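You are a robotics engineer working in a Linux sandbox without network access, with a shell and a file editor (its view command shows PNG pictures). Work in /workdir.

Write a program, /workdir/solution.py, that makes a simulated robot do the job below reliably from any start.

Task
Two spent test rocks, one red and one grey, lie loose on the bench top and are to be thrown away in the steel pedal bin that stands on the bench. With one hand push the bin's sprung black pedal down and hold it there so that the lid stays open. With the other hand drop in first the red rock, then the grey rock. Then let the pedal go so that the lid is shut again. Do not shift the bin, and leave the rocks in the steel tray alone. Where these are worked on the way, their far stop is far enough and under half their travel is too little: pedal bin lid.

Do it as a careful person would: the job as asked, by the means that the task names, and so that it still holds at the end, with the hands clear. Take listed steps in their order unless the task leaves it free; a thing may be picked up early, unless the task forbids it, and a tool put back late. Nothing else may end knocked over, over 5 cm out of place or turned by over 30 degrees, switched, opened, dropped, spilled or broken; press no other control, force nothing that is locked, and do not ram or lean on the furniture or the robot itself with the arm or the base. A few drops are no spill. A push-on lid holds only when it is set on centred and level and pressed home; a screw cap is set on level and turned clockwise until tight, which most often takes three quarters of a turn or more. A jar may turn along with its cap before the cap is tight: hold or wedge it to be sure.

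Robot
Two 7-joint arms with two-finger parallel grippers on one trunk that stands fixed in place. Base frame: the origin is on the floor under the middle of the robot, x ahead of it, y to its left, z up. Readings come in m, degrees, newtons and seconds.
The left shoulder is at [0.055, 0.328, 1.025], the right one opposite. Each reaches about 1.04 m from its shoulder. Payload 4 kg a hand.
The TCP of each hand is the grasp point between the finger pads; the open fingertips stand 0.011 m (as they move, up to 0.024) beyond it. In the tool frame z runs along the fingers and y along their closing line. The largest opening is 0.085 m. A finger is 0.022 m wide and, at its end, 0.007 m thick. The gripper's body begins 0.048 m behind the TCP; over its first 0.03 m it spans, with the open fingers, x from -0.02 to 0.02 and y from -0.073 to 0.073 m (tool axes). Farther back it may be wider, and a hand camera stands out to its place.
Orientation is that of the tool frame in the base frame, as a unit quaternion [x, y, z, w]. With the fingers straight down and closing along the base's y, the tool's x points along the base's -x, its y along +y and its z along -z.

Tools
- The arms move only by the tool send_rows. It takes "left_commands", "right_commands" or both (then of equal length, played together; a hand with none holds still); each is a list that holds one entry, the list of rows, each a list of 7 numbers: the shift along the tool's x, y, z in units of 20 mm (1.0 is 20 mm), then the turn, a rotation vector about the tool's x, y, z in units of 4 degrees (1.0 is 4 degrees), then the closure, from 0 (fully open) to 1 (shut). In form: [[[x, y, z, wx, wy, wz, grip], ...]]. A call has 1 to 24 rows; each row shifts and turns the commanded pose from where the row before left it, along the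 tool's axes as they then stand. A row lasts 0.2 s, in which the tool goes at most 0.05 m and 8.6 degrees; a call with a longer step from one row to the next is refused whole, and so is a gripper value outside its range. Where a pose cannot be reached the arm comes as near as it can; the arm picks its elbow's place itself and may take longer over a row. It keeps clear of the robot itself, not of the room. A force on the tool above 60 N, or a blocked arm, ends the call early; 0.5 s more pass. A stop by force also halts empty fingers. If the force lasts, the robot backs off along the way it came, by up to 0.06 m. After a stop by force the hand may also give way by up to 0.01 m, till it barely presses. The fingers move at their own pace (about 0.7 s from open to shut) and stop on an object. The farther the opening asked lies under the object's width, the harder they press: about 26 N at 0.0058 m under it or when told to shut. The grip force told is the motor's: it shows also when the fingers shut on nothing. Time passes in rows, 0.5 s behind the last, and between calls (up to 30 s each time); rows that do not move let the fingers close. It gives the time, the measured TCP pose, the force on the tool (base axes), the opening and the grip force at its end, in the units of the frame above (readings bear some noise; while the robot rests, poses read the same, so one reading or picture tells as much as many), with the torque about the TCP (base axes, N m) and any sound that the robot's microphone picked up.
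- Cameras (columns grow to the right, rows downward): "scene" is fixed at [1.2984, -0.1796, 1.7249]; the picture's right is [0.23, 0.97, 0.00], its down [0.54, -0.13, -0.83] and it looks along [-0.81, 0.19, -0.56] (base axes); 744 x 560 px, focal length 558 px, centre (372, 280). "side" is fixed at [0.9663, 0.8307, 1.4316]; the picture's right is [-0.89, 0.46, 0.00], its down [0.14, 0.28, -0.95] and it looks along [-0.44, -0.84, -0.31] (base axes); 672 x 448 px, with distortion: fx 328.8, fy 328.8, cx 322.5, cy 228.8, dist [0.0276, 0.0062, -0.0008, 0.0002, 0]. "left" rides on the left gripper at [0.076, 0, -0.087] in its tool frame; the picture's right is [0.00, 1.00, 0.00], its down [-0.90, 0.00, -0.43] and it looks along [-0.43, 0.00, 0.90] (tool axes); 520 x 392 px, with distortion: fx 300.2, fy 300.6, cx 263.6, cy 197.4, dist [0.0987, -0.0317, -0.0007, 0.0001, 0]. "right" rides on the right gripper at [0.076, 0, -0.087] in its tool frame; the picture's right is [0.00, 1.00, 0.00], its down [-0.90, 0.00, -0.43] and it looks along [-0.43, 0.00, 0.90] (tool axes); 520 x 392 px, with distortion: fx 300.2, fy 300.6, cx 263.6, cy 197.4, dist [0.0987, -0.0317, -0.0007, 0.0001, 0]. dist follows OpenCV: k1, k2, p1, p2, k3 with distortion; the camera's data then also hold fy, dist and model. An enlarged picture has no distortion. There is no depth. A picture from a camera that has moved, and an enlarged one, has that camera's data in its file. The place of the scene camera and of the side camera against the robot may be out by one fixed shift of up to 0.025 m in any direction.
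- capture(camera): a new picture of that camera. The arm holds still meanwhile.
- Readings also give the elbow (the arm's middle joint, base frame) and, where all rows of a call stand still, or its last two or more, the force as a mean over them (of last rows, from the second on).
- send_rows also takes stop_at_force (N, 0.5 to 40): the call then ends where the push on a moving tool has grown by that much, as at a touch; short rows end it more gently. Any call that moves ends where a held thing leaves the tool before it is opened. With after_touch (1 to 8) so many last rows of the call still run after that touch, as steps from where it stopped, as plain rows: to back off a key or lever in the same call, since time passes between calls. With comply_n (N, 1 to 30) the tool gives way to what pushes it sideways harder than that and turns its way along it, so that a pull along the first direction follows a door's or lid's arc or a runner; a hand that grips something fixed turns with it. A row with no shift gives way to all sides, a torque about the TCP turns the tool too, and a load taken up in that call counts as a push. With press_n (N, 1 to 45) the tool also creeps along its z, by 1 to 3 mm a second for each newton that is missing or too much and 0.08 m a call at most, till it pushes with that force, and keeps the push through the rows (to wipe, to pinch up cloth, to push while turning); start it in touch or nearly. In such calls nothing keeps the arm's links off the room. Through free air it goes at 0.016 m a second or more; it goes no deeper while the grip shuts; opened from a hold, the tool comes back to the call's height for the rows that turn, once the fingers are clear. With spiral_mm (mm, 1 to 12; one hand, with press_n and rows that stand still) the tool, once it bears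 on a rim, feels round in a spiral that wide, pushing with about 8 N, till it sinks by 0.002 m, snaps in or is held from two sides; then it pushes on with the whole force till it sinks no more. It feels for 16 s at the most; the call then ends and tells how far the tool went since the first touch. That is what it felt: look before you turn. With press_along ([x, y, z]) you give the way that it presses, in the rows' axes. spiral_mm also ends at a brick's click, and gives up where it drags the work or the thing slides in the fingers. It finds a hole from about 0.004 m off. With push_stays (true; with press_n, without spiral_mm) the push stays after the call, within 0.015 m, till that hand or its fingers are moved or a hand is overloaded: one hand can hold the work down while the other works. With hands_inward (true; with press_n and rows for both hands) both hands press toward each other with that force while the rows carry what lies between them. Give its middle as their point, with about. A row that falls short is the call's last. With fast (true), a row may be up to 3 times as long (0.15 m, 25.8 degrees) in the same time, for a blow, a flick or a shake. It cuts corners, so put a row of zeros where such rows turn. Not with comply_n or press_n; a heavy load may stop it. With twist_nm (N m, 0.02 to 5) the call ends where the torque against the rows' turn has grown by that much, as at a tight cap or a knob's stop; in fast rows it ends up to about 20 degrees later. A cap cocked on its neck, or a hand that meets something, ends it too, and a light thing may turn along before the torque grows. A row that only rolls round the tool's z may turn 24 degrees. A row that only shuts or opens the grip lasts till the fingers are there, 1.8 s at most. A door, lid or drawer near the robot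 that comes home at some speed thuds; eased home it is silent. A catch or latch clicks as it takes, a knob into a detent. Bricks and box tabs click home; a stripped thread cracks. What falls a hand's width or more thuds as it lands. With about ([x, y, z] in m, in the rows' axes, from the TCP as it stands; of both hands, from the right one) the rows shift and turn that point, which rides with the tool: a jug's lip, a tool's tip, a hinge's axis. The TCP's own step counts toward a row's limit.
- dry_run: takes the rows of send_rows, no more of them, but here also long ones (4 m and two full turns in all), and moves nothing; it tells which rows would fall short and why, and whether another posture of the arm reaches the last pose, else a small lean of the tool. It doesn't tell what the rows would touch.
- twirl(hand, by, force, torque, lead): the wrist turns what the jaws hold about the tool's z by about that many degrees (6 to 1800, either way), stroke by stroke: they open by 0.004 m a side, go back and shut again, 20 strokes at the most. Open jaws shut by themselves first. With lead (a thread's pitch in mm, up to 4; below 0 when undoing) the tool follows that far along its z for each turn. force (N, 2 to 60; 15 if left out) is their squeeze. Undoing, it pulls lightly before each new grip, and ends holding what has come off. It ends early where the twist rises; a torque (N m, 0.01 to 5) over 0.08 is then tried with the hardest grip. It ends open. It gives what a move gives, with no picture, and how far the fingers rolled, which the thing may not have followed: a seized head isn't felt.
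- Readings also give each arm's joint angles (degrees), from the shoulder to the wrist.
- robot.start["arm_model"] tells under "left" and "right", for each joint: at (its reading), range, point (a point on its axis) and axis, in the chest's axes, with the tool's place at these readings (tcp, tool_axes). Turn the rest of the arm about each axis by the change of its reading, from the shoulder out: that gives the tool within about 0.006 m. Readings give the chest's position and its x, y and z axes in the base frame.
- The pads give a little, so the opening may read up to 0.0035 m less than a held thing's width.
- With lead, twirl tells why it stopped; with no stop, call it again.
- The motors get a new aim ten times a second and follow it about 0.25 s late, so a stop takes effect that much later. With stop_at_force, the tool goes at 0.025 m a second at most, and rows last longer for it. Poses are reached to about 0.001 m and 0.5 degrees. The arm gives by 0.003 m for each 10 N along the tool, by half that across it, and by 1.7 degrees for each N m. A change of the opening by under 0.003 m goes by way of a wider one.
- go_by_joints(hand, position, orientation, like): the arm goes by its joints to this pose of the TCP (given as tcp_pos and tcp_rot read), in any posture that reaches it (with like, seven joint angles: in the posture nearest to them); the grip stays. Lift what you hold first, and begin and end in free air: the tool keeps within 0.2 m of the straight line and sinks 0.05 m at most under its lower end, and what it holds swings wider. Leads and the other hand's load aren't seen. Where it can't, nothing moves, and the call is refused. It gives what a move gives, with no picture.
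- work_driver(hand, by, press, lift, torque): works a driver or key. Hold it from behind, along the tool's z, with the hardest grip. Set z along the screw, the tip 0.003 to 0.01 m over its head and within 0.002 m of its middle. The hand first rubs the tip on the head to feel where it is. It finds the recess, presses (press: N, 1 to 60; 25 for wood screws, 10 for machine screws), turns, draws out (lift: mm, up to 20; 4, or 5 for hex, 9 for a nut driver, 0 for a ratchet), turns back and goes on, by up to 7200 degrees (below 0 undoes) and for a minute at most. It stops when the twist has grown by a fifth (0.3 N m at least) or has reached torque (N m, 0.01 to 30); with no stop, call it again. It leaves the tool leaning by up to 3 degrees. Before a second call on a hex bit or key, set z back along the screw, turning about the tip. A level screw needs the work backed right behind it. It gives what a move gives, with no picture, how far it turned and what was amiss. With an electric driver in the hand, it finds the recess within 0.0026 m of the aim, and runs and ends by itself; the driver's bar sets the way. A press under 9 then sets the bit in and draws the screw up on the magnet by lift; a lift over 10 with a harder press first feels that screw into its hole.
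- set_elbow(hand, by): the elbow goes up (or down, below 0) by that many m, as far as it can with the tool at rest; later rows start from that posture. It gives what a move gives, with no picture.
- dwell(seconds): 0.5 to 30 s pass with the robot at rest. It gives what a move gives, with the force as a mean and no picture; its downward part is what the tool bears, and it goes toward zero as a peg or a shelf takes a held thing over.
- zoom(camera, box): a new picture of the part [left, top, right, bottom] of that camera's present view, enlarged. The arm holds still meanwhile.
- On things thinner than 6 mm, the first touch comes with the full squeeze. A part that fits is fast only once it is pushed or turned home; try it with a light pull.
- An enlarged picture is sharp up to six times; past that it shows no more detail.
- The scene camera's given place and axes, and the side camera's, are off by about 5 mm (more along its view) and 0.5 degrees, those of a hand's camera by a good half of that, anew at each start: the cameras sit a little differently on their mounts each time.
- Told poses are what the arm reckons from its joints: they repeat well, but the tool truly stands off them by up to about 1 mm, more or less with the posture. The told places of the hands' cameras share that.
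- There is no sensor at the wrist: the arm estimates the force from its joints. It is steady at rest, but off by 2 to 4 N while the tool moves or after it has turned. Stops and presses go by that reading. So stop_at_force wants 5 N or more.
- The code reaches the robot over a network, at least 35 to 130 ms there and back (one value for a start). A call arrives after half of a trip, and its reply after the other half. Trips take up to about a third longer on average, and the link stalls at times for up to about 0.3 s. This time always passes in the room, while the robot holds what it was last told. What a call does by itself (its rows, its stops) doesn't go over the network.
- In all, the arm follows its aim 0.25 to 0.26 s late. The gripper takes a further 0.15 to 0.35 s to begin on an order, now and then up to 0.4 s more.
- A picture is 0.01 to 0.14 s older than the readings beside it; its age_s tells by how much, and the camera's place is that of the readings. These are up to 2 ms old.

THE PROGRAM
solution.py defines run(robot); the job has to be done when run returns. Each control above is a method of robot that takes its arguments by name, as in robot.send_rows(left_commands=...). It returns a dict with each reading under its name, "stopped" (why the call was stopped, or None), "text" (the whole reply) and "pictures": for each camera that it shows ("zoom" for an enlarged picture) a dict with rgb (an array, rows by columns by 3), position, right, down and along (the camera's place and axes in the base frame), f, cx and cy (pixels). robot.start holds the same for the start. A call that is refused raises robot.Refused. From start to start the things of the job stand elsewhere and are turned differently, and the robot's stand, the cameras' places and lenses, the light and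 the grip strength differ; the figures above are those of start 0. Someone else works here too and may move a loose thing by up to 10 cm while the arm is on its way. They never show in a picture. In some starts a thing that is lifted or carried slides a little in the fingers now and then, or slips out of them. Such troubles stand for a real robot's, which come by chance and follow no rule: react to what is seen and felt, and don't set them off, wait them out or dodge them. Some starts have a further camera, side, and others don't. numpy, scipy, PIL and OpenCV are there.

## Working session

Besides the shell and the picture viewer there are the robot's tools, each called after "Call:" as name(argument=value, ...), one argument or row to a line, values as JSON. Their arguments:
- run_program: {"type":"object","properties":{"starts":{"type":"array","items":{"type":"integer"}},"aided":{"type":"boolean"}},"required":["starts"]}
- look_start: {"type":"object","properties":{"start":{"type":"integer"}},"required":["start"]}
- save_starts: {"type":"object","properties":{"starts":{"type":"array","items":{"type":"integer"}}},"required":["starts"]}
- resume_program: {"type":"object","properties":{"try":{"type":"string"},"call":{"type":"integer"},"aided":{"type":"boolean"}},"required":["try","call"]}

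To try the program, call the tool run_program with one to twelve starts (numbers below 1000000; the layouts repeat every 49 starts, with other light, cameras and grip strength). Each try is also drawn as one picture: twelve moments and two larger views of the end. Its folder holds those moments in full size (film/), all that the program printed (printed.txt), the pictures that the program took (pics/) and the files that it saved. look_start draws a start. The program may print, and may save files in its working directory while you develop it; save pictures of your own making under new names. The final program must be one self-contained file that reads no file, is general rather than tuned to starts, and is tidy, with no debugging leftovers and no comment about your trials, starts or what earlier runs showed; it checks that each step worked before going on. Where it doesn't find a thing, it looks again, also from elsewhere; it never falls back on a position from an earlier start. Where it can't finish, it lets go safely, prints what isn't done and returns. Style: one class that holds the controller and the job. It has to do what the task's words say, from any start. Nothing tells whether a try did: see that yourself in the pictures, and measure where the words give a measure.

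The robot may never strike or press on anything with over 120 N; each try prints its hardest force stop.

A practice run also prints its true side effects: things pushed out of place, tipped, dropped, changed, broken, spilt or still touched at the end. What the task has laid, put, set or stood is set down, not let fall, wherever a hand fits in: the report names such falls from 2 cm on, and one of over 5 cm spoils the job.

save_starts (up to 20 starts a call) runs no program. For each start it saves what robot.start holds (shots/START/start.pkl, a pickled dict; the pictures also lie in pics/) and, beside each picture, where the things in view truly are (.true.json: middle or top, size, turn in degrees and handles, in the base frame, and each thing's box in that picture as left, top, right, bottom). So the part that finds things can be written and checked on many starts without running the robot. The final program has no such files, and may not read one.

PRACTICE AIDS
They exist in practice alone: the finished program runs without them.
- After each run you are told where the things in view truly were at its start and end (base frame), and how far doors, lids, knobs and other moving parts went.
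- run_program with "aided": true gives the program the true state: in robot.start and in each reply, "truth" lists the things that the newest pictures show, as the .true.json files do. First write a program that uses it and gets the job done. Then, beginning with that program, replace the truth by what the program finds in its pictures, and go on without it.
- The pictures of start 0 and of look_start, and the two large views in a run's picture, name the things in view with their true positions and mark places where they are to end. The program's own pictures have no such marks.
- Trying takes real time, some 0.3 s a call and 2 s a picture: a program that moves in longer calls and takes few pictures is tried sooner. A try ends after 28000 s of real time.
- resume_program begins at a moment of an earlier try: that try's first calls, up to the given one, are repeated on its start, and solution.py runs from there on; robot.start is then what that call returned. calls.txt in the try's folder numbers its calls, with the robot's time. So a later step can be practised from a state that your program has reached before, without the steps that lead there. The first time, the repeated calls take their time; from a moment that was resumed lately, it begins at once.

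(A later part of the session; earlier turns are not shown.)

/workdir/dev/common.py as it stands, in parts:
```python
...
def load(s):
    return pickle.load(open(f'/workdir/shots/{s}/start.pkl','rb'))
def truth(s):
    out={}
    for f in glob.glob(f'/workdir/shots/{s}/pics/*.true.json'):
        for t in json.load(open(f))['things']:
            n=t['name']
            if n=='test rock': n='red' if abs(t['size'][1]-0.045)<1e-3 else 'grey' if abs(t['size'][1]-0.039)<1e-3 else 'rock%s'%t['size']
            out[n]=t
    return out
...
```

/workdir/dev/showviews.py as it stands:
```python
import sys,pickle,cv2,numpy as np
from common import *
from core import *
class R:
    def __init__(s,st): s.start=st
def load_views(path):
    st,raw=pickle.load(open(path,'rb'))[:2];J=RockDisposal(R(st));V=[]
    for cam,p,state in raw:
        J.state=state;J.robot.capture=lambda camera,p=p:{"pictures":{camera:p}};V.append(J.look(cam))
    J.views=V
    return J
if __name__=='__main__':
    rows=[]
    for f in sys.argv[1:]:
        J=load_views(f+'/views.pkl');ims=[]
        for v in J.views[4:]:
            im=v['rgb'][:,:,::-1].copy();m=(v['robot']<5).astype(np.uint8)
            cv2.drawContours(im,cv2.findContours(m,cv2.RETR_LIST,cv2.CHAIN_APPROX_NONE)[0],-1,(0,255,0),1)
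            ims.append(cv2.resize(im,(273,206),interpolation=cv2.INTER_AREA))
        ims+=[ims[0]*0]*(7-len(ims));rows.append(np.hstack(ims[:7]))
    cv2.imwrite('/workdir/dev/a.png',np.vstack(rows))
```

View /workdir/runs/036_start47/film.png

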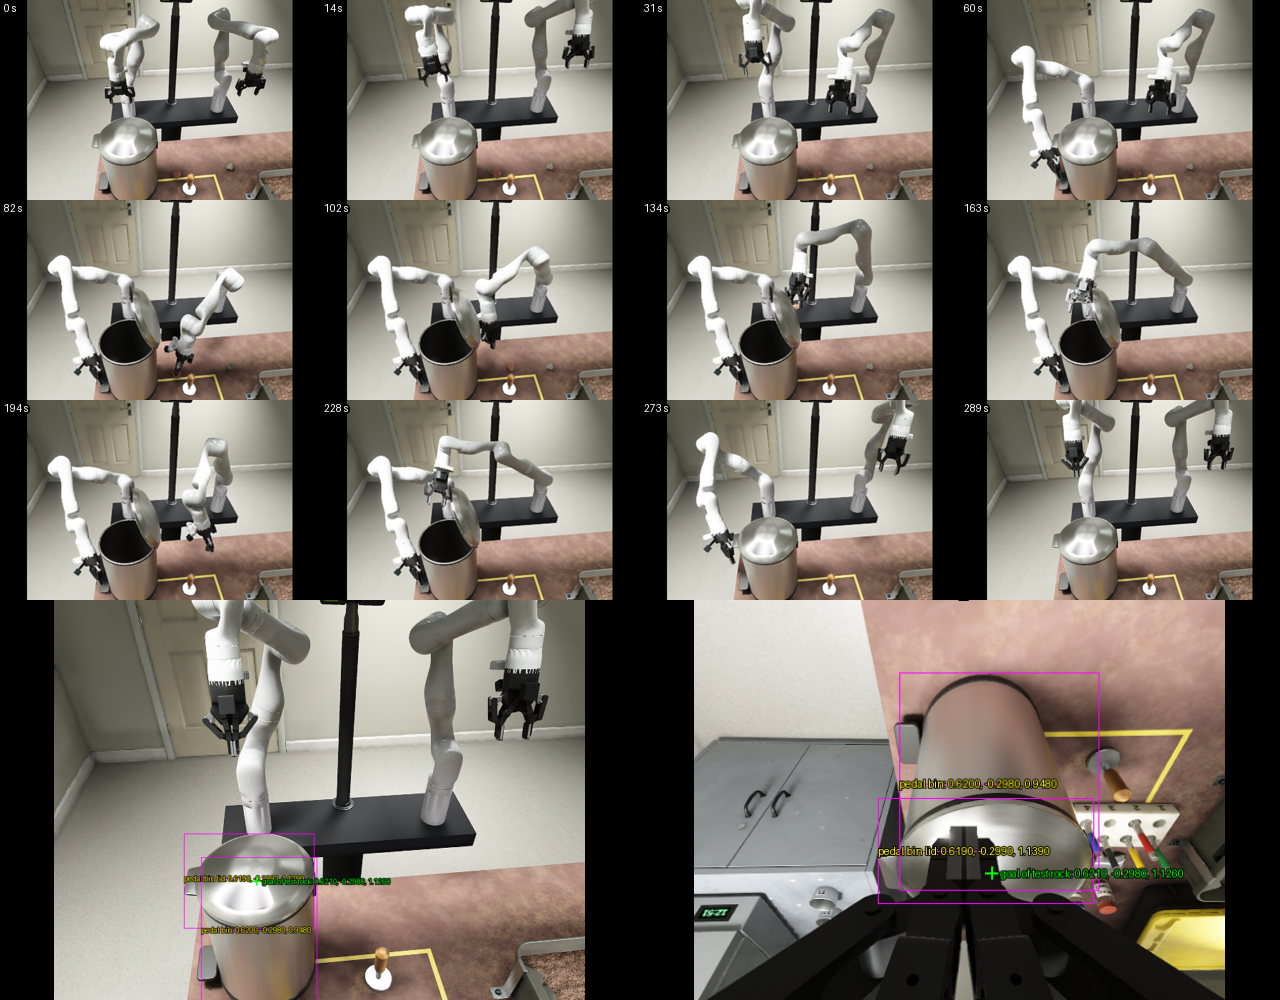

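```bash
cd /workdir && cat > dev/order.py <<'EOF'
import sys,glob,json,os,numpy as np,cv2
rows=[]
for d in sys.argv[1:]:
    calls=[l.split() for l in open(d+'/calls.txt')]
    caps=[i for i,c in enumerate(calls) if c[3]=='capture']
    pics=sorted(p for p in glob.glob(d+'/pics/*.png') if not os.path.basename(p).startswith('000'))
    assert len(caps)==len(pics),(d,len(caps),len(pics))
    names=[c[3] for c in calls]
    runs=[i for i in range(len(names)-9) if all(n=='dwell' for n in names[i:i+10]) and names[i-1]!='dwell']
    tiles=[]
    for r in runs:
        k=max(j for j,i in enumerate(caps) if i<r and 'scene' not in pics[j])
        im=cv2.resize(cv2.imread(pics[k]),(260,196));cv2.putText(im,d.split('start')[1]+' t=%s'%calls[caps[k]][1],(4,16),0,.55,(0,255,255),2);tiles.append(im)
    single=[calls[i][:2] for i,n in enumerate(names) if n=='dwell' and not any(r<=i<r+10 for r in runs)]
    print(d,'captures',len(caps),'lone dwells',single)
    rows+=tiles[:2]
while len(rows)%4: rows.append(np.zeros_like(rows[0]))
cv2.imwrite('dev/a.png',np.vstack([np.hstack(rows[i:i+4]) for i in range(0,len(rows),4)]))
EOF
python3 dev/order.py runs/036_start{39,40,41,42,43,44,45,46,47,48}; awk '{print $1,$2,$4}' runs/036_start47/calls.txt | sed -n 36,110p | tr '\n' ';'
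```

```text
runs/036_start39 captures 20 lone dwells []
runs/036_start40 captures 20 lone dwells []
runs/036_start41 captures 22 lone dwells []
runs/036_start42 captures 20 lone dwells []
runs/036_start43 captures 20 lone dwells []
runs/036_start44 captures 20 lone dwells []
runs/036_start45 captures 20 lone dwells []
runs/036_start46 captures 20 lone dwells []
runs/036_start47 captures 23 lone dwells [['55', '99.3']]
runs/036_start48 captures 20 lone dwells []
36 65.4 send_rows;37 66.1 send_rows;38 66.9 send_rows;39 67.6 send_rows;40 68.4 send_rows;41 70.3 send_rows;42 74.0 go_by_joints;43 76.6 go_by_joints;44 77.5 go_by_joints;45 78.7 go_by_joints;46 78.8 capture;47 81.9 send_rows;48 81.9 capture;49 84.7 send_rows;50 86.6 send_rows;51 88.0 send_rows;52 90.7 send_rows;53 96.1 go_by_joints;54 97.8 go_by_joints;55 99.3 dwell;56 100.1 send_rows;57 100.9 send_rows;58 101.6 send_rows;59 102.4 send_rows;60 104.5 send_rows;61 106.8 go_by_joints;62 109.4 go_by_joints;63 109.4 capture;64 112.1 go_by_joints;65 114.6 go_by_joints;66 114.7 capture;67 118.0 send_rows;68 118.0 capture;69 120.7 send_rows;70 122.7 send_rows;71 124.0 send_rows;72 126.7 send_rows;73 132.6 go_by_joints;74 134.4 go_by_joints;75 135.6 go_by_joints;76 137.2 go_by_joints;77 138.6 go_by_joints;78 139.9 go_by_joints;79 141.0 go_by_joints;80 141.0 capture;81 146.0 send_rows;82 147.9 send_rows;83 150.7 send_rows;84 151.7 dwell;85 152.8 dwell;86 153.8 dwell;87 154.9 dwell;88 155.9 dwell;89 156.9 dwell;90 158.0 dwell;91 159.0 dwell;92 160.1 dwell;93 161.1 dwell;94 162.9 send_rows;95 166.4 go_by_joints;96 168.7 go_by_joints;97 171.0 go_by_joints;98 173.3 go_by_joints;99 175.1 go_by_joints;100 175.2 capture;101 178.5 send_rows;102 178.5 capture;103 181.2 send_rows;104 183.4 send_rows;105 184.7 send_rows;106 187.4 send_rows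;107 192.1 go_by_joints;108 194.1 go_by_joints;109 196.0 go_by_joints;110 198.0 go_by_joints;
```

View /workdir/dev/a.png

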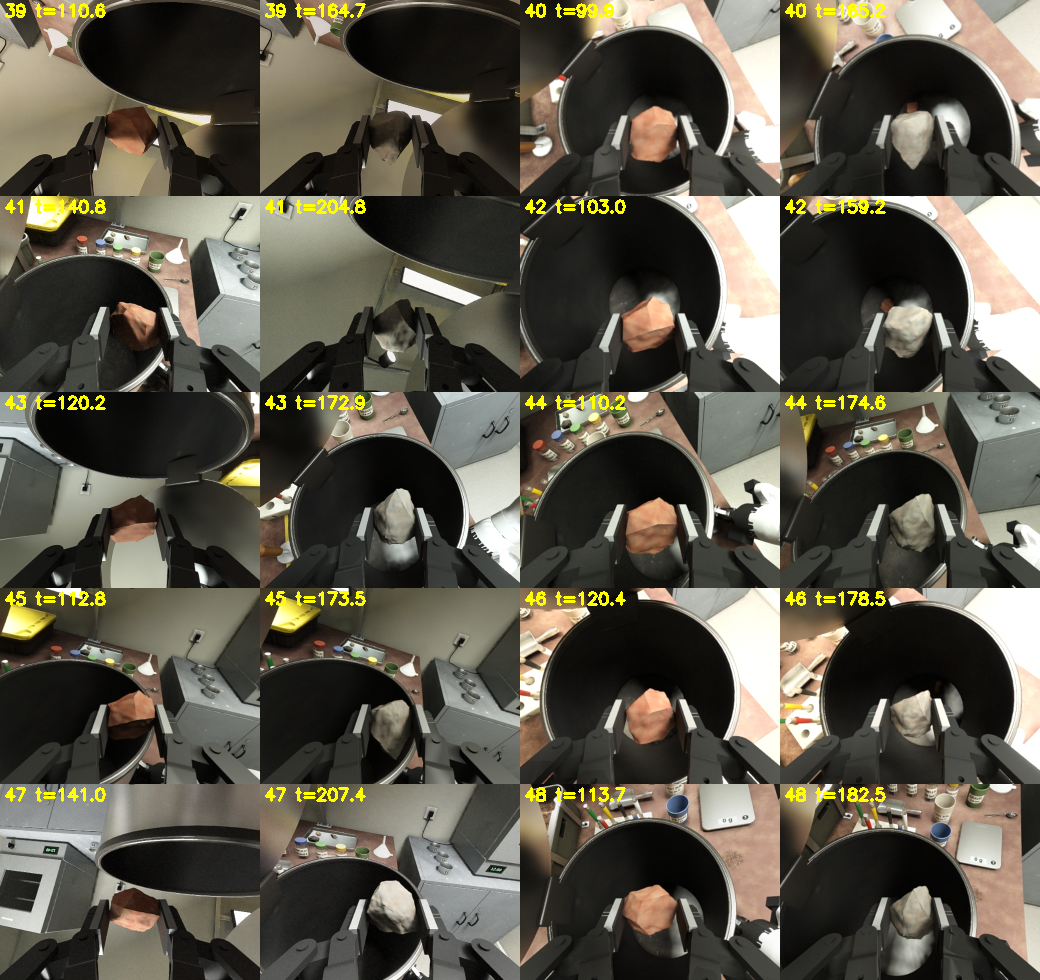

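```bash
cd /workdir && python3 - <<'EOF'
import glob,os,cv2,numpy as np
d='runs/036_start47'
calls=[l.split() for l in open(d+'/calls.txt')]
caps=[c for c in calls if c[3]=='capture']
pics=sorted(p for p in glob.glob(d+'/pics/*.png') if not os.path.basename(p).startswith('000'))
t=[]
for c,p in zip(caps,pics):
    if c[0] in('46','63','66'):
        im=cv2.imread(p);cv2.putText(im,'t='+c[1],(4,20),0,.7,(0,255,255),2);t.append(im)
cv2.imwrite('dev/b.png',np.hstack(t))
EOF
ls -d runs/*start35 runs/*start84 runs/*start2975 2>/dev/null; cat dev/t35c.py dev/true35.py; cut -c1-200 runs/027_start2975/log.txt | head -70
```

```text
runs/005_start35
runs/010_start35
runs/012_start35
runs/015_start35
runs/015_start84
runs/021_start35
runs/022_start35
runs/022_start84
runs/027_start2975
from bench import *
T=pickle.load(open('../runs/021_start35/truth.pkl','rb'))
J=cached('../runs/015_start35');J.bin=binpose(35)
g=np.stack(np.meshgrid(*[np.arange(n) for n in MAP_SHAPE],indexing='ij'),-1)*CELL+MAP_ORIGIN;x,y,z=np.moveaxis(g,-1,0);D=np.full(MAP_SHAPE,.3)
seen=set()
for t in T:
    
    if t['name'] in('pedal','pedal bin','pedal bin lid','test rock') or 'size' not in t: continue
    c,s=np.array(t['centre']),np.array(t['size']);r=np.hypot(x-c[0],y-c[1]);top=c[2]+s[2]/2
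    if t['name']=='soil tamper': D=np.minimum(D,np.minimum(box_distance((r,z),(-1,0),(.016,top)),box_distance((r,z),(-1,0),(s[0]/2,.79))))
    elif 'rod' in t['name'] and 'rack' not in t['name'] or 'cup' in t['name']: D=np.minimum(D,box_distance((r,z),(-1,0),(s[0]/2,top)))
    else: h=np.array([s[1],s[0]])/2;D=np.minimum(D,box_distance((x,y,z),(c[0]-h[0],c[1]-h[1],0),(c[0]+h[0],c[1]+h[1],top)))
D=np.minimum(D,box_distance((x,y,z),(.955,-.42,0),(1.15,-.24,.795)))
J.clutter=D;h=sys.argv[1]
for op in (0.,.025,.04,.06):
    for k in range(2):
        p=J.plan_tread(h,op,4,arm=POST,rocks=[]);w=J.world(h,lid=LID_SWING,opening=op,touching='pedal',arm=POST,rocks=[])
        print(h,op,'gap %.4f cost %.3f'%(p['gap'],p['cost']),J.gap(h,p['postures'],w).round(3),p['genes'].round(3),np.degrees(p['postures'][-1]).round(),flush=True)
from hmap import *
J=surveyed('../runs/010_start35')
# rectified views
for z,name in((.775,'a'),):
    ims=[]
    for v in (J.views[0],J.views[2],J.views[5]):
        g=level_grid((.65,-.45),(1.1,.25),.00125,z);px,seen=project(v,g);im=sample(v['rgb'],px)[:,:,::-1].copy();im[~seen]//=3
        for x in np.arange(.7,1.1,.1): cv2.line(im,(0,int((x-.65)/.00125)),(560,int((x-.65)/.00125)),(0,255,0),1)
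        for y in np.arange(-.4,.25,.1): cv2.line(im,(int((y+.45)/.00125),0),(int((y+.45)/.00125),400),(0,255,0),1)
        ims.append(im)
    cv2.imwrite('a.png',np.hstack(ims))
   2.6   1 > survey
   2.6   1   > find_bin
   2.6   2     look scene #0
   2.6   3     look right #1
   2.6   4     look left #2
   2.6   5     look side #3
   2.6   5     spot_bin  -> [[0.746, -0.156], 2.9748423]
  12.1  10     look right #4
  15.5  12     look right #5
  31.5  21     look left #6
  33.7  23     look left #7
  36.5  25     look left #8
  36.5  25     fit_bin  -> [0.742, -0.149, 0.088]
  36.5  25       match [0. 0.]
  42.0  28     look left #9
  42.0  28     fit_bin  -> [0.741, -0.148, 0.105]
  42.0  28       match [0.9 1. ]
  42.0  28   find_bin  -> None
  42.0  28   find_rock red  -> rock [0.63, 0.033]
  42.0  28   find_rock grey  -> rock [0.534, 0.138]
  42.0  28 survey  -> None
  42.0  28 > choose_tread
  42.0  28   plan_pick left 1 -> gap 0.038 cost 0.009 genes [-1.574, -0.297, -0.014]
  42.0  28   plan_pick left 1 -> gap 0.064 cost 0.003 genes [-2.357, -0.015, -0.001]
  42.0  28   plan_pick right 1 -> gap 0.039 cost 0.011 genes [-1.576, -0.302, -0.018]
  42.0  28   plan_pick right 1 -> gap 0.064 cost 0.006 genes [-2.356, -0.004, -0.001]
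  42.0  28   plan_drop left 1 -> gap 0.026 cost 0.032 genes [0.011, 0.051, -0.034, -1.405, 1.251, 3.268, 0.59, 0.463]
  42.0  28   plan_pick left 1 -> gap 0.064 cost 0.003 genes [-2.356, -0.005, 0.002]
  42.0  28   plan_tread right 1 -> gap -0.012 cost 0.088 genes [0.16, -0.037, -2.155, 1.226, -2.182]
  42.0  28   plan_tread right 2 -> gap -0.014 cost 0.094 genes [0.15, -0.037, -2.114, 1.187, -2.077]
  42.0  28   plan_tread right 3 -> gap -0.011 cost 0.090 genes [0.165, -0.037, -2.176, 1.24, -2.242]
  42.0  28   plan_drop right 1 -> gap 0.004 cost 0.055 genes [0.036, -0.057, -0.01, 1.294, 1.217, -0.073, 0.545, -0.057]
  42.0  28   plan_drop right 2 -> gap 0.025 cost 0.038 genes [0.03, -0.051, -0.053, 1.354, 1.515, -0.293, 0.005, -0.037]
  42.0  28   plan_pick right 1 -> gap 0.064 cost 0.006 genes [3.927, -0.009, -0.0]
  42.0  28   plan_tread left 1 -> gap -0.015 cost 0.082 genes [0.163, 0.037, 2.146, 0.951, -3.993]
  42.0  28   plan_tread left 2 -> gap -0.015 cost 0.081 genes [0.16, 0.037, 2.107, 0.95, -4.0]
  42.0  28   plan_tread left 3 -> gap -0.014 cost 0.082 genes [0.163, 0.036, 2.13, 0.95, 2.305]
  42.0  28   plan_drop left 1 -> gap 0.024 cost 0.030 genes [0.009, 0.045, -0.032, -1.382, 1.237, 3.264, 0.651, 0.636]
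  42.0  28   plan_pick left 1 -> gap 0.064 cost 0.003 genes [-2.357, -0.008, -0.0]
  42.0  28   plan_tread right 1 -> gap -0.011 cost 0.097 genes [0.167, -0.033, -2.225, 1.148, -0.823]
  42.0  28   plan_tread right 2 -> gap -0.013 cost 0.101 genes [0.153, -0.037, -2.167, 1.195, -0.783]
  42.0  28   plan_tread right 3 -> gap -0.011 cost 0.094 genes [0.165, -0.037, -2.249, 1.208, -0.836]
  42.0  28   plan_drop right 1 -> gap 0.004 cost 0.058 genes [0.021, -0.071, -0.023, 1.417, 1.354, -0.242, 0.712, 0.412]
  42.0  28   plan_drop right 2 -> gap 0.016 cost 0.035 genes [0.03, -0.033, -0.019, 1.223, 1.248, -0.227, 0.33, -0.623]
  42.0  28   plan_pick right 1 -> gap 0.064 cost 0.006 genes [3.927, -0.01, -0.001]
  42.0  28   plan_tread left 1 -> gap -0.011 cost 0.087 genes [0.163, 0.036, 2.23, 1.006, 0.749]
  42.0  28   plan_tread left 2 -> gap -0.008 cost 0.082 genes [0.153, 0.037, 2.112, 0.99, 0.767]
  42.0  28   plan_tread left 3 -> gap -0.007 cost 0.080 genes [0.155, 0.037, 2.128, 0.996, 0.729]
  42.0  28   EXC choose_tread RuntimeError("the pedal, the rocks and the bin's mouth can't all be reached")
  42.0  28 > stand_down
  77.7  35 stand_down  -> None
  77.7  35 > survey
  77.7  35   > find_bin
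  77.7  36     look scene #10
  77.7  37     look right #11
  77.7  38     look left #12
  77.7  39     look side #13
  77.7  39     spot_bin  -> [[0.752, -0.156], 2.9085245]
  85.5  43     look right #14
  89.2  45     look right #15
 105.2  54     look left #16
 107.9  56     look left #17
 111.5  58     look left #18
 111.5  58     fit_bin  -> [0.741, -0.149, 0.096]
 111.5  58       match [0.19 0.22]
 119.0  62     look left #19
 119.0  62     fit_bin  -> [0.741, -0.149, 0.107]
 119.0  62       match [0.92 1.  ]
 119.0  62   find_bin  -> None
 119.0  62   find_rock red  -> rock [0.631, 0.033]
```

View /workdir/dev/b.png

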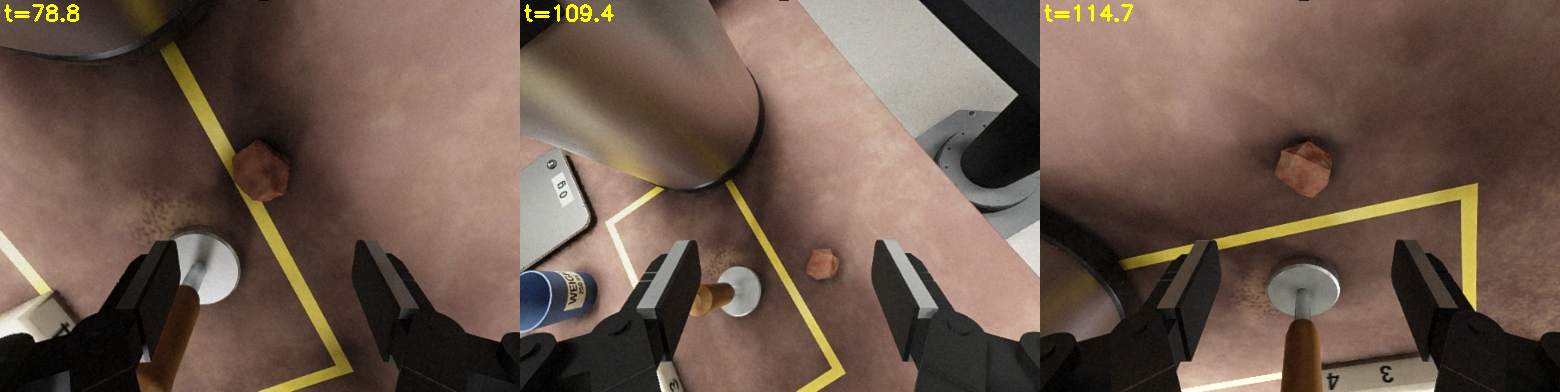

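View /workdir/runs/027_start2975/film.png

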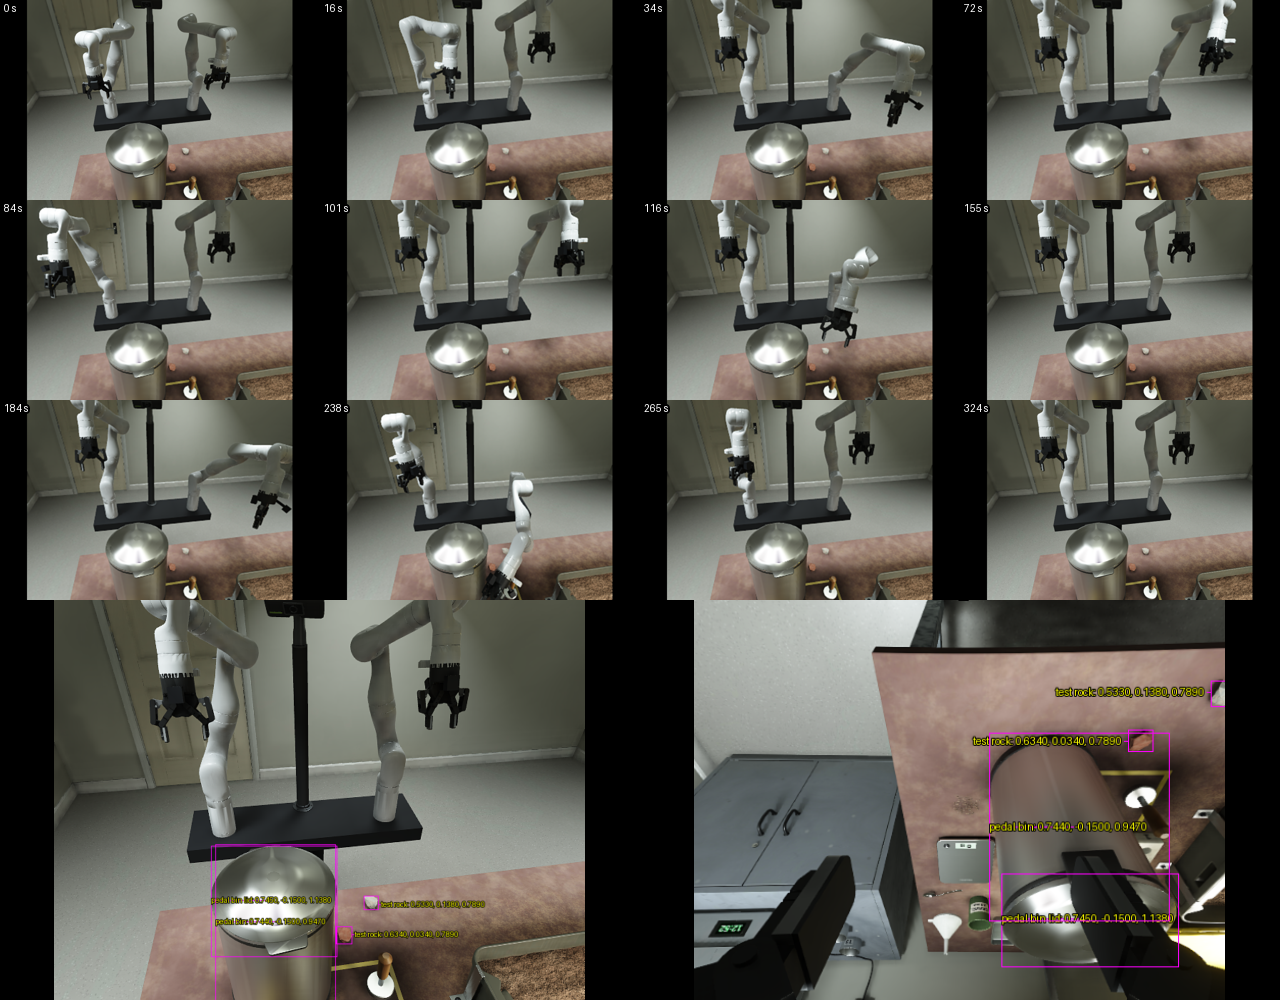

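```bash
cd /workdir && for d in 015_start35 021_start35 022_start35 022_start84; do echo == $d; cat runs/$d/printed.txt | head -8 | cut -c1-200; grep -v "look\|find_rock\|plan_pick\|plan_drop\|fit_bin\|match\|spot_bin" runs/$d/log.txt | cut -c1-330 | awk '/> tread/{f=1} f||/gaps/' | head -24; done; cat dev/bench.py
```

```text
== 015_start35
STOP t=96 stopped in row 10 (right hand): the force on the tool changed by as much as was asked; the
Setback: the way to the pedal is blocked.
STOP t=218 stopped in row 13 (right hand): the force on the tool changed by as much as was asked; the
Setback: the way to the pedal is blocked.
STOP t=340 stopped in row 12 (right hand): the force on the tool changed by as much as was asked; the
Setback: the way to the pedal is blocked.
Not done: not in the bin: the red rock, the grey rock
  45.1  30   gaps [ 0.011  -0.0089 -0.0089] [-14.  96. -57.  16. -14.  60.  40.]
  45.1  30   > tread
  77.4  31     set_opening right  -> 0.000
  77.4  31     > step_aside left
  77.4  31     step_aside left  -> True
  96.4  41     !! send_rows stopped in row 10 (right hand): the force on the tool changed by as much as was asked; the commanded pose now lies on the row's line, as far along as the tool got [] [([0.89, -0.217, 0.884], [3.2, -0.6, -0.2], 0.0), ([0.859, 0.065, 1.042], [-1.1, -1.6, -6.1], 0.0853)]
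  96.4  41     slide right  -> False
  97.9  42     EXC tread Stuck('the way to the pedal is blocked')
  97.9  42   EXC dispose Stuck('the way to the pedal is blocked')
  97.9  42 > stand_down
 126.6  57 stand_down  -> None
 126.6  57 > survey
 126.6  57   > find_bin
 166.5  86   find_bin  -> None
 166.5  86 survey  -> None
 166.5  86 > choose_tread
 166.5  86   plan_tread right 1 -> gap -0.018 cost 0.093 genes [0.152, -0.037, -2.18, 1.166, 1.298]
 166.5  86   plan_tread right 2 -> gap -0.018 cost 0.095 genes [0.154, -0.031, -2.147, 1.168, 1.292]
 166.5  86   plan_tread right 3 -> gap -0.009 cost 0.086 genes [0.162, -0.037, -2.151, 1.195, -2.15]
 166.5  86   plan_tread right 1 -> gap -0.020 cost 0.098 genes [0.16, -0.032, -2.176, 1.187, 1.239]
 166.5  86   plan_tread right 2 -> gap -0.018 cost 0.095 genes [0.152, -0.033, -2.154, 1.162, 1.302]
 166.5  86   plan_tread right 3 -> gap -0.007 cost 0.087 genes [0.166, -0.037, -2.163, 1.203, -2.208]
 166.5  86   plan_tread left 1 -> gap -0.017 cost 0.095 genes [0.169, 0.027, 2.134, 0.955, -3.962]
 166.5  86   plan_tread left 2 -> gap -0.012 cost 0.085 genes [0.165, 0.032, 2.113, 0.935, -4.0]
== 021_start35
== 022_start35
STOP t=108 stopped in row 1 (left hand): the arm was blocked (hand on something outside); the command
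Setback: the pedal could not be held down.
Setback: the pedal could not be held down.
STOP t=369 stopped in row 15 (left hand): the force on the tool changed by as much as was asked; the 
Setback: the way to the pedal is blocked.
Not done: not in the bin: the red rock, the grey rock
  45.5  29   gaps [-0.0022 -0.0159 -0.0159] [ 12.  85. -29.  22. -20.  30. -76.] left 0.06 0.015
  45.5  29   > tread
  77.4  30     set_opening left  -> 0.060
  77.4  30     > step_aside right
  77.4  30       plan_aside right  -> gap 0.132 cost 0.003 genes [0.01, -0.037, -0.097, -1.926, 0.0, 3.841]
  82.0  33     step_aside right  -> True
 108.2  52     !! send_rows stopped in row 1 (left hand): the arm was blocked (hand on something outside); the commanded pose is now the measured one [] [([0.385, -0.372, 1.203], [-1.3, 1.8, -1.8], 0.0853), ([0.925, -0.08, 0.825], [-0.4, 3.0, 1.4], 0.0635)]
 108.2  52     EXC keep_pedal_down Stuck('the pedal could not be held down')
 108.2  52     EXC tread Stuck('the pedal could not be held down')
 108.2  52   EXC dispose Stuck('the pedal could not be held down')
 108.2  52 > stand_down
 108.2  52   > let_pedal_go
 108.2  52     > step_aside right
 108.2  52     step_aside right  -> True
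 130.0  58   let_pedal_go  -> None
 142.2  64 stand_down  -> None
 142.2  64 > survey
 142.2  64   > find_bin
 179.3  91   find_bin  -> None
 179.3  91 survey  -> None
 179.3  91 > choose_tread
 179.3  91   plan_tread right 1 -> gap -0.017 cost 0.091 genes [0.153, -0.035, -2.136, 1.134, 1.427]
 179.3  91   plan_tread right 2 -> gap -0.007 cost 0.078 genes [0.155, -0.041, -2.118, 1.165, -2.108]
 179.3  91   plan_tread right 3 -> gap -0.007 cost 0.078 genes [0.161, -0.041, -2.151, 1.144, -2.178]
== 022_start84
STOP t=96 stopped in row 18 (left hand): the force on the tool changed by as much as was asked; the 
Setback: the way to the pedal is blocked.
STOP t=195 stopped in row 10 (right hand): the force on the tool changed by as much as was asked; the
Setback: the way to the pedal is blocked.
STOP t=308 stopped in row 17 (left hand): the force on the tool changed by as much as was asked; the 
Setback: the way to the pedal is blocked.
Not done: not in the bin: the red rock, the grey rock
  46.3  31   gaps [-0.0045 -0.0106 -0.0143] [ 15.  81.  -5.  29. -62.  31. -58.] left 0.06 0.015
  46.3  31   > tread
  78.4  32     set_opening left  -> 0.060
  78.4  32     > step_aside right
  78.4  32       plan_aside right  -> gap 0.132 cost 0.003 genes [0.013, -0.016, -0.094, 1.169, 0.048, 0.518]
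  82.9  35     step_aside right  -> True
  96.3  43     !! send_rows stopped in row 18 (left hand): the force on the tool changed by as much as was asked; the commanded pose now lies on the row's line, as far along as the tool got [] [([0.387, -0.351, 1.205], [-0.9, 1.9, -0.3], 0.0852), ([0.911, -0.072, 0.888], [0.4, 1.5, 0.1], 0.0605)]
  96.3  43     slide left  -> False
  98.5  44     EXC tread Stuck('the way to the pedal is blocked')
  98.5  44   EXC dispose Stuck('the way to the pedal is blocked')
  98.5  44 > stand_down
 111.6  51 stand_down  -> None
 111.6  51 > survey
 111.6  51   > find_bin
 151.5  77   find_bin  -> None
 151.5  77 survey  -> None
 151.5  77 > choose_tread
 151.5  77   plan_tread right 1 -> gap -0.011 cost 0.089 genes [0.167, -0.037, -2.19, 1.238, -2.234]
 151.5  77   plan_tread right 2 -> gap -0.009 cost 0.086 genes [0.153, -0.041, -2.127, 1.176, -2.106]
 151.5  77   plan_tread right 3 -> gap -0.011 cost 0.085 genes [0.159, -0.041, -2.169, 1.138, -2.178]
 151.5  77   plan_tread left 1 -> gap -0.013 cost 0.081 genes [0.162, 0.032, 2.07, 0.985, -3.983]
 151.5  77   plan_tread left 2 -> gap -0.014 cost 0.079 genes [0.159, 0.039, 2.099, 0.977, -4.0]
 151.5  77   plan_tread left 3 -> gap -0.014 cost 0.081 genes [0.16, 0.041, 2.154, 0.928, 2.261]
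 151.5  77   plan_tread right 1 -> gap -0.012 cost 0.096 genes [0.166, -0.041, -2.294, 1.007, -0.772]
import sys,importlib,time,os
from hmap import *
import core
def cached(d):
    f='cache/%s.pkl'%d.split('/')[-1]
    if not os.path.exists(f):
        J=surveyed(d);st=pickle.load(open(d+'/views.pkl','rb'))
        pickle.dump((st[0],st[1][0][2],J.bin,J.rocks,J.clutter,J.inland,J.floor),open(f,'wb'))
    st,state,b,rocks,cl,inl,fl=pickle.load(open(f,'rb'))
    J=RockDisposal(R(st));J.state=dict(state);J.bin,J.rocks,J.clutter,J.inland,J.floor=b,rocks,cl,inl,fl
    return J
def put(J,h,q,op=None):
    p,f,_,_=J.forward(h,q[None]);J.state[h+'_joint angles']=np.degrees(q);J.state[h+'_tcp_pos']=p[0];J.state[h+'_tcp_rot']=Rotation.from_matrix(f[0]).as_quat()
    if op is not None: J.state[h+'_gripper_width']=op;J.opening[h]=op
def go(J,h,q):
    w=J.world(h);path=J.route(h,J.joints(h),q,w)
    if path is None: put(J,h,q);return 'NOROUTE'
    Q=np.vstack([J.between(a,b) for a,b in zip(path,path[1:])]);P=J.forward(h,Q)[0]
    n=sum(len(J.legs(h,a,b,w)) for a,b in zip(path,path[1:]));put(J,h,q)
    s='%d/%.1f'%(n,np.linalg.norm(np.diff(P,axis=0),axis=1).sum())
    if w['loaded']: s+=' z%.2f e%.2f'%(P[:,2].max(),J.edge_distance(P).min())
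    return s
def plan_all(d):
    J=cached(d);t=time.process_time();o=[]
    if len(J.rocks)<2: return 'rocks missing'
    try: tp=J.choose_tread(HANDS)
    except RuntimeError as e: return str(e)
    T,P=J.treader,J.picker;early=J.barred('red',tp)
    o.append('%s%s %.3f'%(T[0],'o' if tp['world']['opening'] else '',tp['gap']))
    def tread():
        put(J,T,J.joints(T),tp['world']['opening']);o.append('T(%s)'%go(J,T,tp['postures'][0]));put(J,T,tp['postures'][-1]);J.treading=True
    for n in ROCKS:
        if n=='red' and not early: tread()
        put(J,P,J.joints(P),ROCK_OPENING);pp=J.best_of(J.plan_pick,P,J.rocks[n]);o.append('pick %.3f (%s)'%(pp['gap'],go(J,P,pp['postures'][0])))
        J.rocks.pop(n);J.carrier=P;put(J,P,J.joints(P),.04)
        if n=='red' and early:
            way=np.vstack([np.linspace(J.joints(T),tp['postures'][0],4),tp['postures'][-1]]);ch=dict(arm=J.standing_arm(T,way),lid=LID_SWING)
            if J.gap(P,J.joints(P)[None],J.world(P,**ch))[0]<=.04: o.append('aside(%s)'%go(J,P,J.plan_aside(P,**ch)['postures'][0]))
            tread()
        dp=J.best_of(J.plan_drop,P);o.append('drop %.3f r%.3f (%s)'%(dp['gap'],np.hypot(*dp['genes'][:2]),go(J,P,dp['postures'][0])));J.carrier=None
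    return ' '.join(o)+' %.0fs'%(time.process_time()-t)
if __name__=='__main__':
    os.makedirs('cache',exist_ok=True)
    D={}
    for d in sorted(glob.glob('../runs/009_start*')+glob.glob('../runs/01[0-3]_start*')):
        if os.path.exists(d+'/views.pkl'): D[int(d.split('start')[1])%49]=d
    ks=sorted(D)[int(sys.argv[1])::2] if len(sys.argv)==2 else list(map(int,sys.argv[2:]))
    for k in ks: print('%2d'%k,plan_all(D[k]),flush=True)grep: runs/021_start35/log.txt: No such file or directory
```

```bash
cd /workdir/dev && export OMP_NUM_THREADS=1 OPENBLAS_NUM_THREADS=1 && python3 - <<'EOF'
import pickle
T=pickle.load(open('../runs/021_start35/truth.pkl','rb'))
for t in T: print(t['name'],t.get('centre'),t.get('size'),t.get('yaw'))
EOF
cat common.py | head -40; sed -n 1,30p hmap.py; ls cache | tr '\n' ' '
```

```text
pedal bin lid [0.746, -0.149, 1.138] None None
test rock [0.634, 0.034, 0.789] [0.048, 0.045, 0.028] 172.0
pedal bin [0.745, -0.149, 0.947] [0.25, 0.25, 0.345] 96.0
test rock [0.533, 0.138, 0.789] [0.049, 0.039, 0.029] -138.0
sleeved rod [0.96, 0.1, 0.855] [0.023, 0.023, 0.144] -40.0
soil tamper [0.79, 0.094, 0.842] [0.07, 0.07, 0.135] -90.0
sleeved rod [0.96, -0.02, 0.855] [0.023, 0.023, 0.144] 60.0
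sleeved rod [1.02, 0.04, 0.855] [0.023, 0.023, 0.144] -150.0
sleeved rod [1.02, 0.1, 0.855] [0.023, 0.023, 0.144] 160.0
sleeved rod [1.02, -0.02, 0.855] [0.023, 0.023, 0.144] -100.0
sleeved rod [1.02, 0.16, 0.855] [0.023, 0.023, 0.144] 110.0
rod rack [0.99, 0.07, 0.796] [0.25, 0.13, 0.042] -90.0
pedal [0.894, -0.133, 0.814] None None
weighing cup [1.03, -0.16, 0.815] [0.08, 0.078, 0.08] -90.0
soil scoop [1.16, 0.05, 0.796] [0.219, 0.075, 0.041] -90.0
soil cup [1.17, -0.15, 0.823] [0.084, 0.082, 0.095] -90.0
import pickle,json,glob,os
import numpy as np
def load(s):
    return pickle.load(open(f'/workdir/shots/{s}/start.pkl','rb'))
def truth(s):
    out={}
    for f in glob.glob(f'/workdir/shots/{s}/pics/*.true.json'):
        for t in json.load(open(f))['things']:
            n=t['name']
            if n=='test rock': n='red' if abs(t['size'][1]-0.045)<1e-3 else 'grey' if abs(t['size'][1]-0.039)<1e-3 else 'rock%s'%t['size']
            out[n]=t
    return out
def starts(): return sorted(int(x) for x in os.listdir('/workdir/shots'))
import cv2
def project(c,P):
    d=np.asarray(P,float)-c['position'];z=d@c['along'];zz=np.maximum(z,1e-3)
    x=(d@c['right'])/zz;y=(d@c['down'])/zz
    k1,k2,p1,p2,k3=c.get('dist',np.zeros(5));r2=np.minimum(x*x+y*y,2.0);g=1+r2*(k1+r2*(k2+r2*k3))
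    u=x*g+2*p1*x*y+p2*(r2+2*x*x);v=y*g+p1*(r2+2*y*y)+2*p2*x*y
    uv=np.stack([c['cx']+c['f']*u,c['cy']+c.get('fy',c['f'])*v],-1)
    h,w=c['rgb'].shape[:2]
    return uv,(z>.02)&(uv[...,0]>0)&(uv[...,0]<w-1)&(uv[...,1]>0)&(uv[...,1]<h-1)
def binpose(s):
    t=truth(s);b=t['pedal bin'];l=t['pedal bin lid'];d=np.array(l['handles'][0])-l['pivot']
    return np.array([b['centre'][0],b['centre'][1],np.arctan2(d[1],d[0])])
from showviews import *
from drop19 import parts
import glob,re
def surveyed(d):
    J=load_views(d+'/views.pkl');s=int(d.split('start')[1])%49
    n=len(J.views)
    try:
        L=open(d+'/log.txt').read().split(' survey  ->')[0];n=len(re.findall(r'look \w+ #',L))
    except Exception: pass
    J.all=J.views;J.views=[v for v in J.views[:n] if v['camera'] in HANDS]
    J.state=pickle.load(open(d+'/views.pkl','rb'))[1][0][2]
    J.bin=J.fit_bin(binpose(s));J.outline_bench()
    J.rocks={n:r for n in ROCKS if (r:=J.find_rock(n,J.views))}
    J.map_clutter();return J
def draw(J,plans=(),box=(.55,1.1,-.5,.35),k=12):
    im=cv2.applyColorMap((J.height*15).astype(np.uint8),cv2.COLORMAP_JET);im[J.height==0]=255;im[(J.height==0)&(J.inland<0)]=190
    im=cv2.resize(im,None,fx=k,fy=k,interpolation=0);c=lambda p:(int((p[1]+1.055)*100*k),int((p[0]+.005)*100*k))
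    cv2.circle(im,c(J.bin),int(12.5*k),(0,0,0));cv2.polylines(im,[np.array([c(from_bin_frame(np.array([x,y,0]),J.bin)) for x,y in((.128,-.045),(.176,-.045),(.176,.045),(.128,.045))])],True,(0,0,0),2)
    for r in J.rocks.values(): cv2.circle(im,c(r['place']),int(2.4*k),(0,0,255),2)
    for h,p in plans:
        C,R=J.arm_balls(h,p['postures'][-1:],p['world']['opening']);d=J.clutter_distance(C[0])-R
        for q,r,e in zip(C[0],R,d): cv2.circle(im,c(q),int(r*100*k),(255,0,255) if e<.008 else (0,120,0),1)
    a,b=c((box[0],box[2])),c((box[1],box[3]))
    return im[a[1]:b[1],a[0]:b[0]]
if __name__=='__main__':
    ims=[]
    for d in sys.argv[1:]:
        J=surveyed(d);P=[]
        for h in HANDS:
            ps=[J.plan_tread(h,op,3,arm=POST,rocks=[]) for op in(0.,.085)]
009_start0.pkl 009_start1.pkl 009_start3.pkl 009_start5.pkl 010_start12.pkl 010_start21.pkl 010_start23.pkl 010_start24.pkl 010_start25.pkl 010_start29.pkl 010_start4.pkl 011_start10.pkl 011_start11.pkl 011_start2.pkl 011_start30.pkl 011_start34.pkl 011_start6.pkl 011_start7.pkl 011_start8.pkl 011_start9.pkl 012_start14.pkl 012_start15.pkl 012_start16.pkl 012_start17.pkl 012_start18.pkl 012_start20.pkl 012_start22.pkl 012_start27.pkl 012_start28.pkl 012_start31.pkl 012_start35.pkl 013_start32.pkl 013_start33.pkl 013_start36.pkl 013_start37.pkl 013_start38.pkl 013_start62.pkl 013_start68.pkl 013_start75.pkl 015_start35.pkl 015_start84.pkl 
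```

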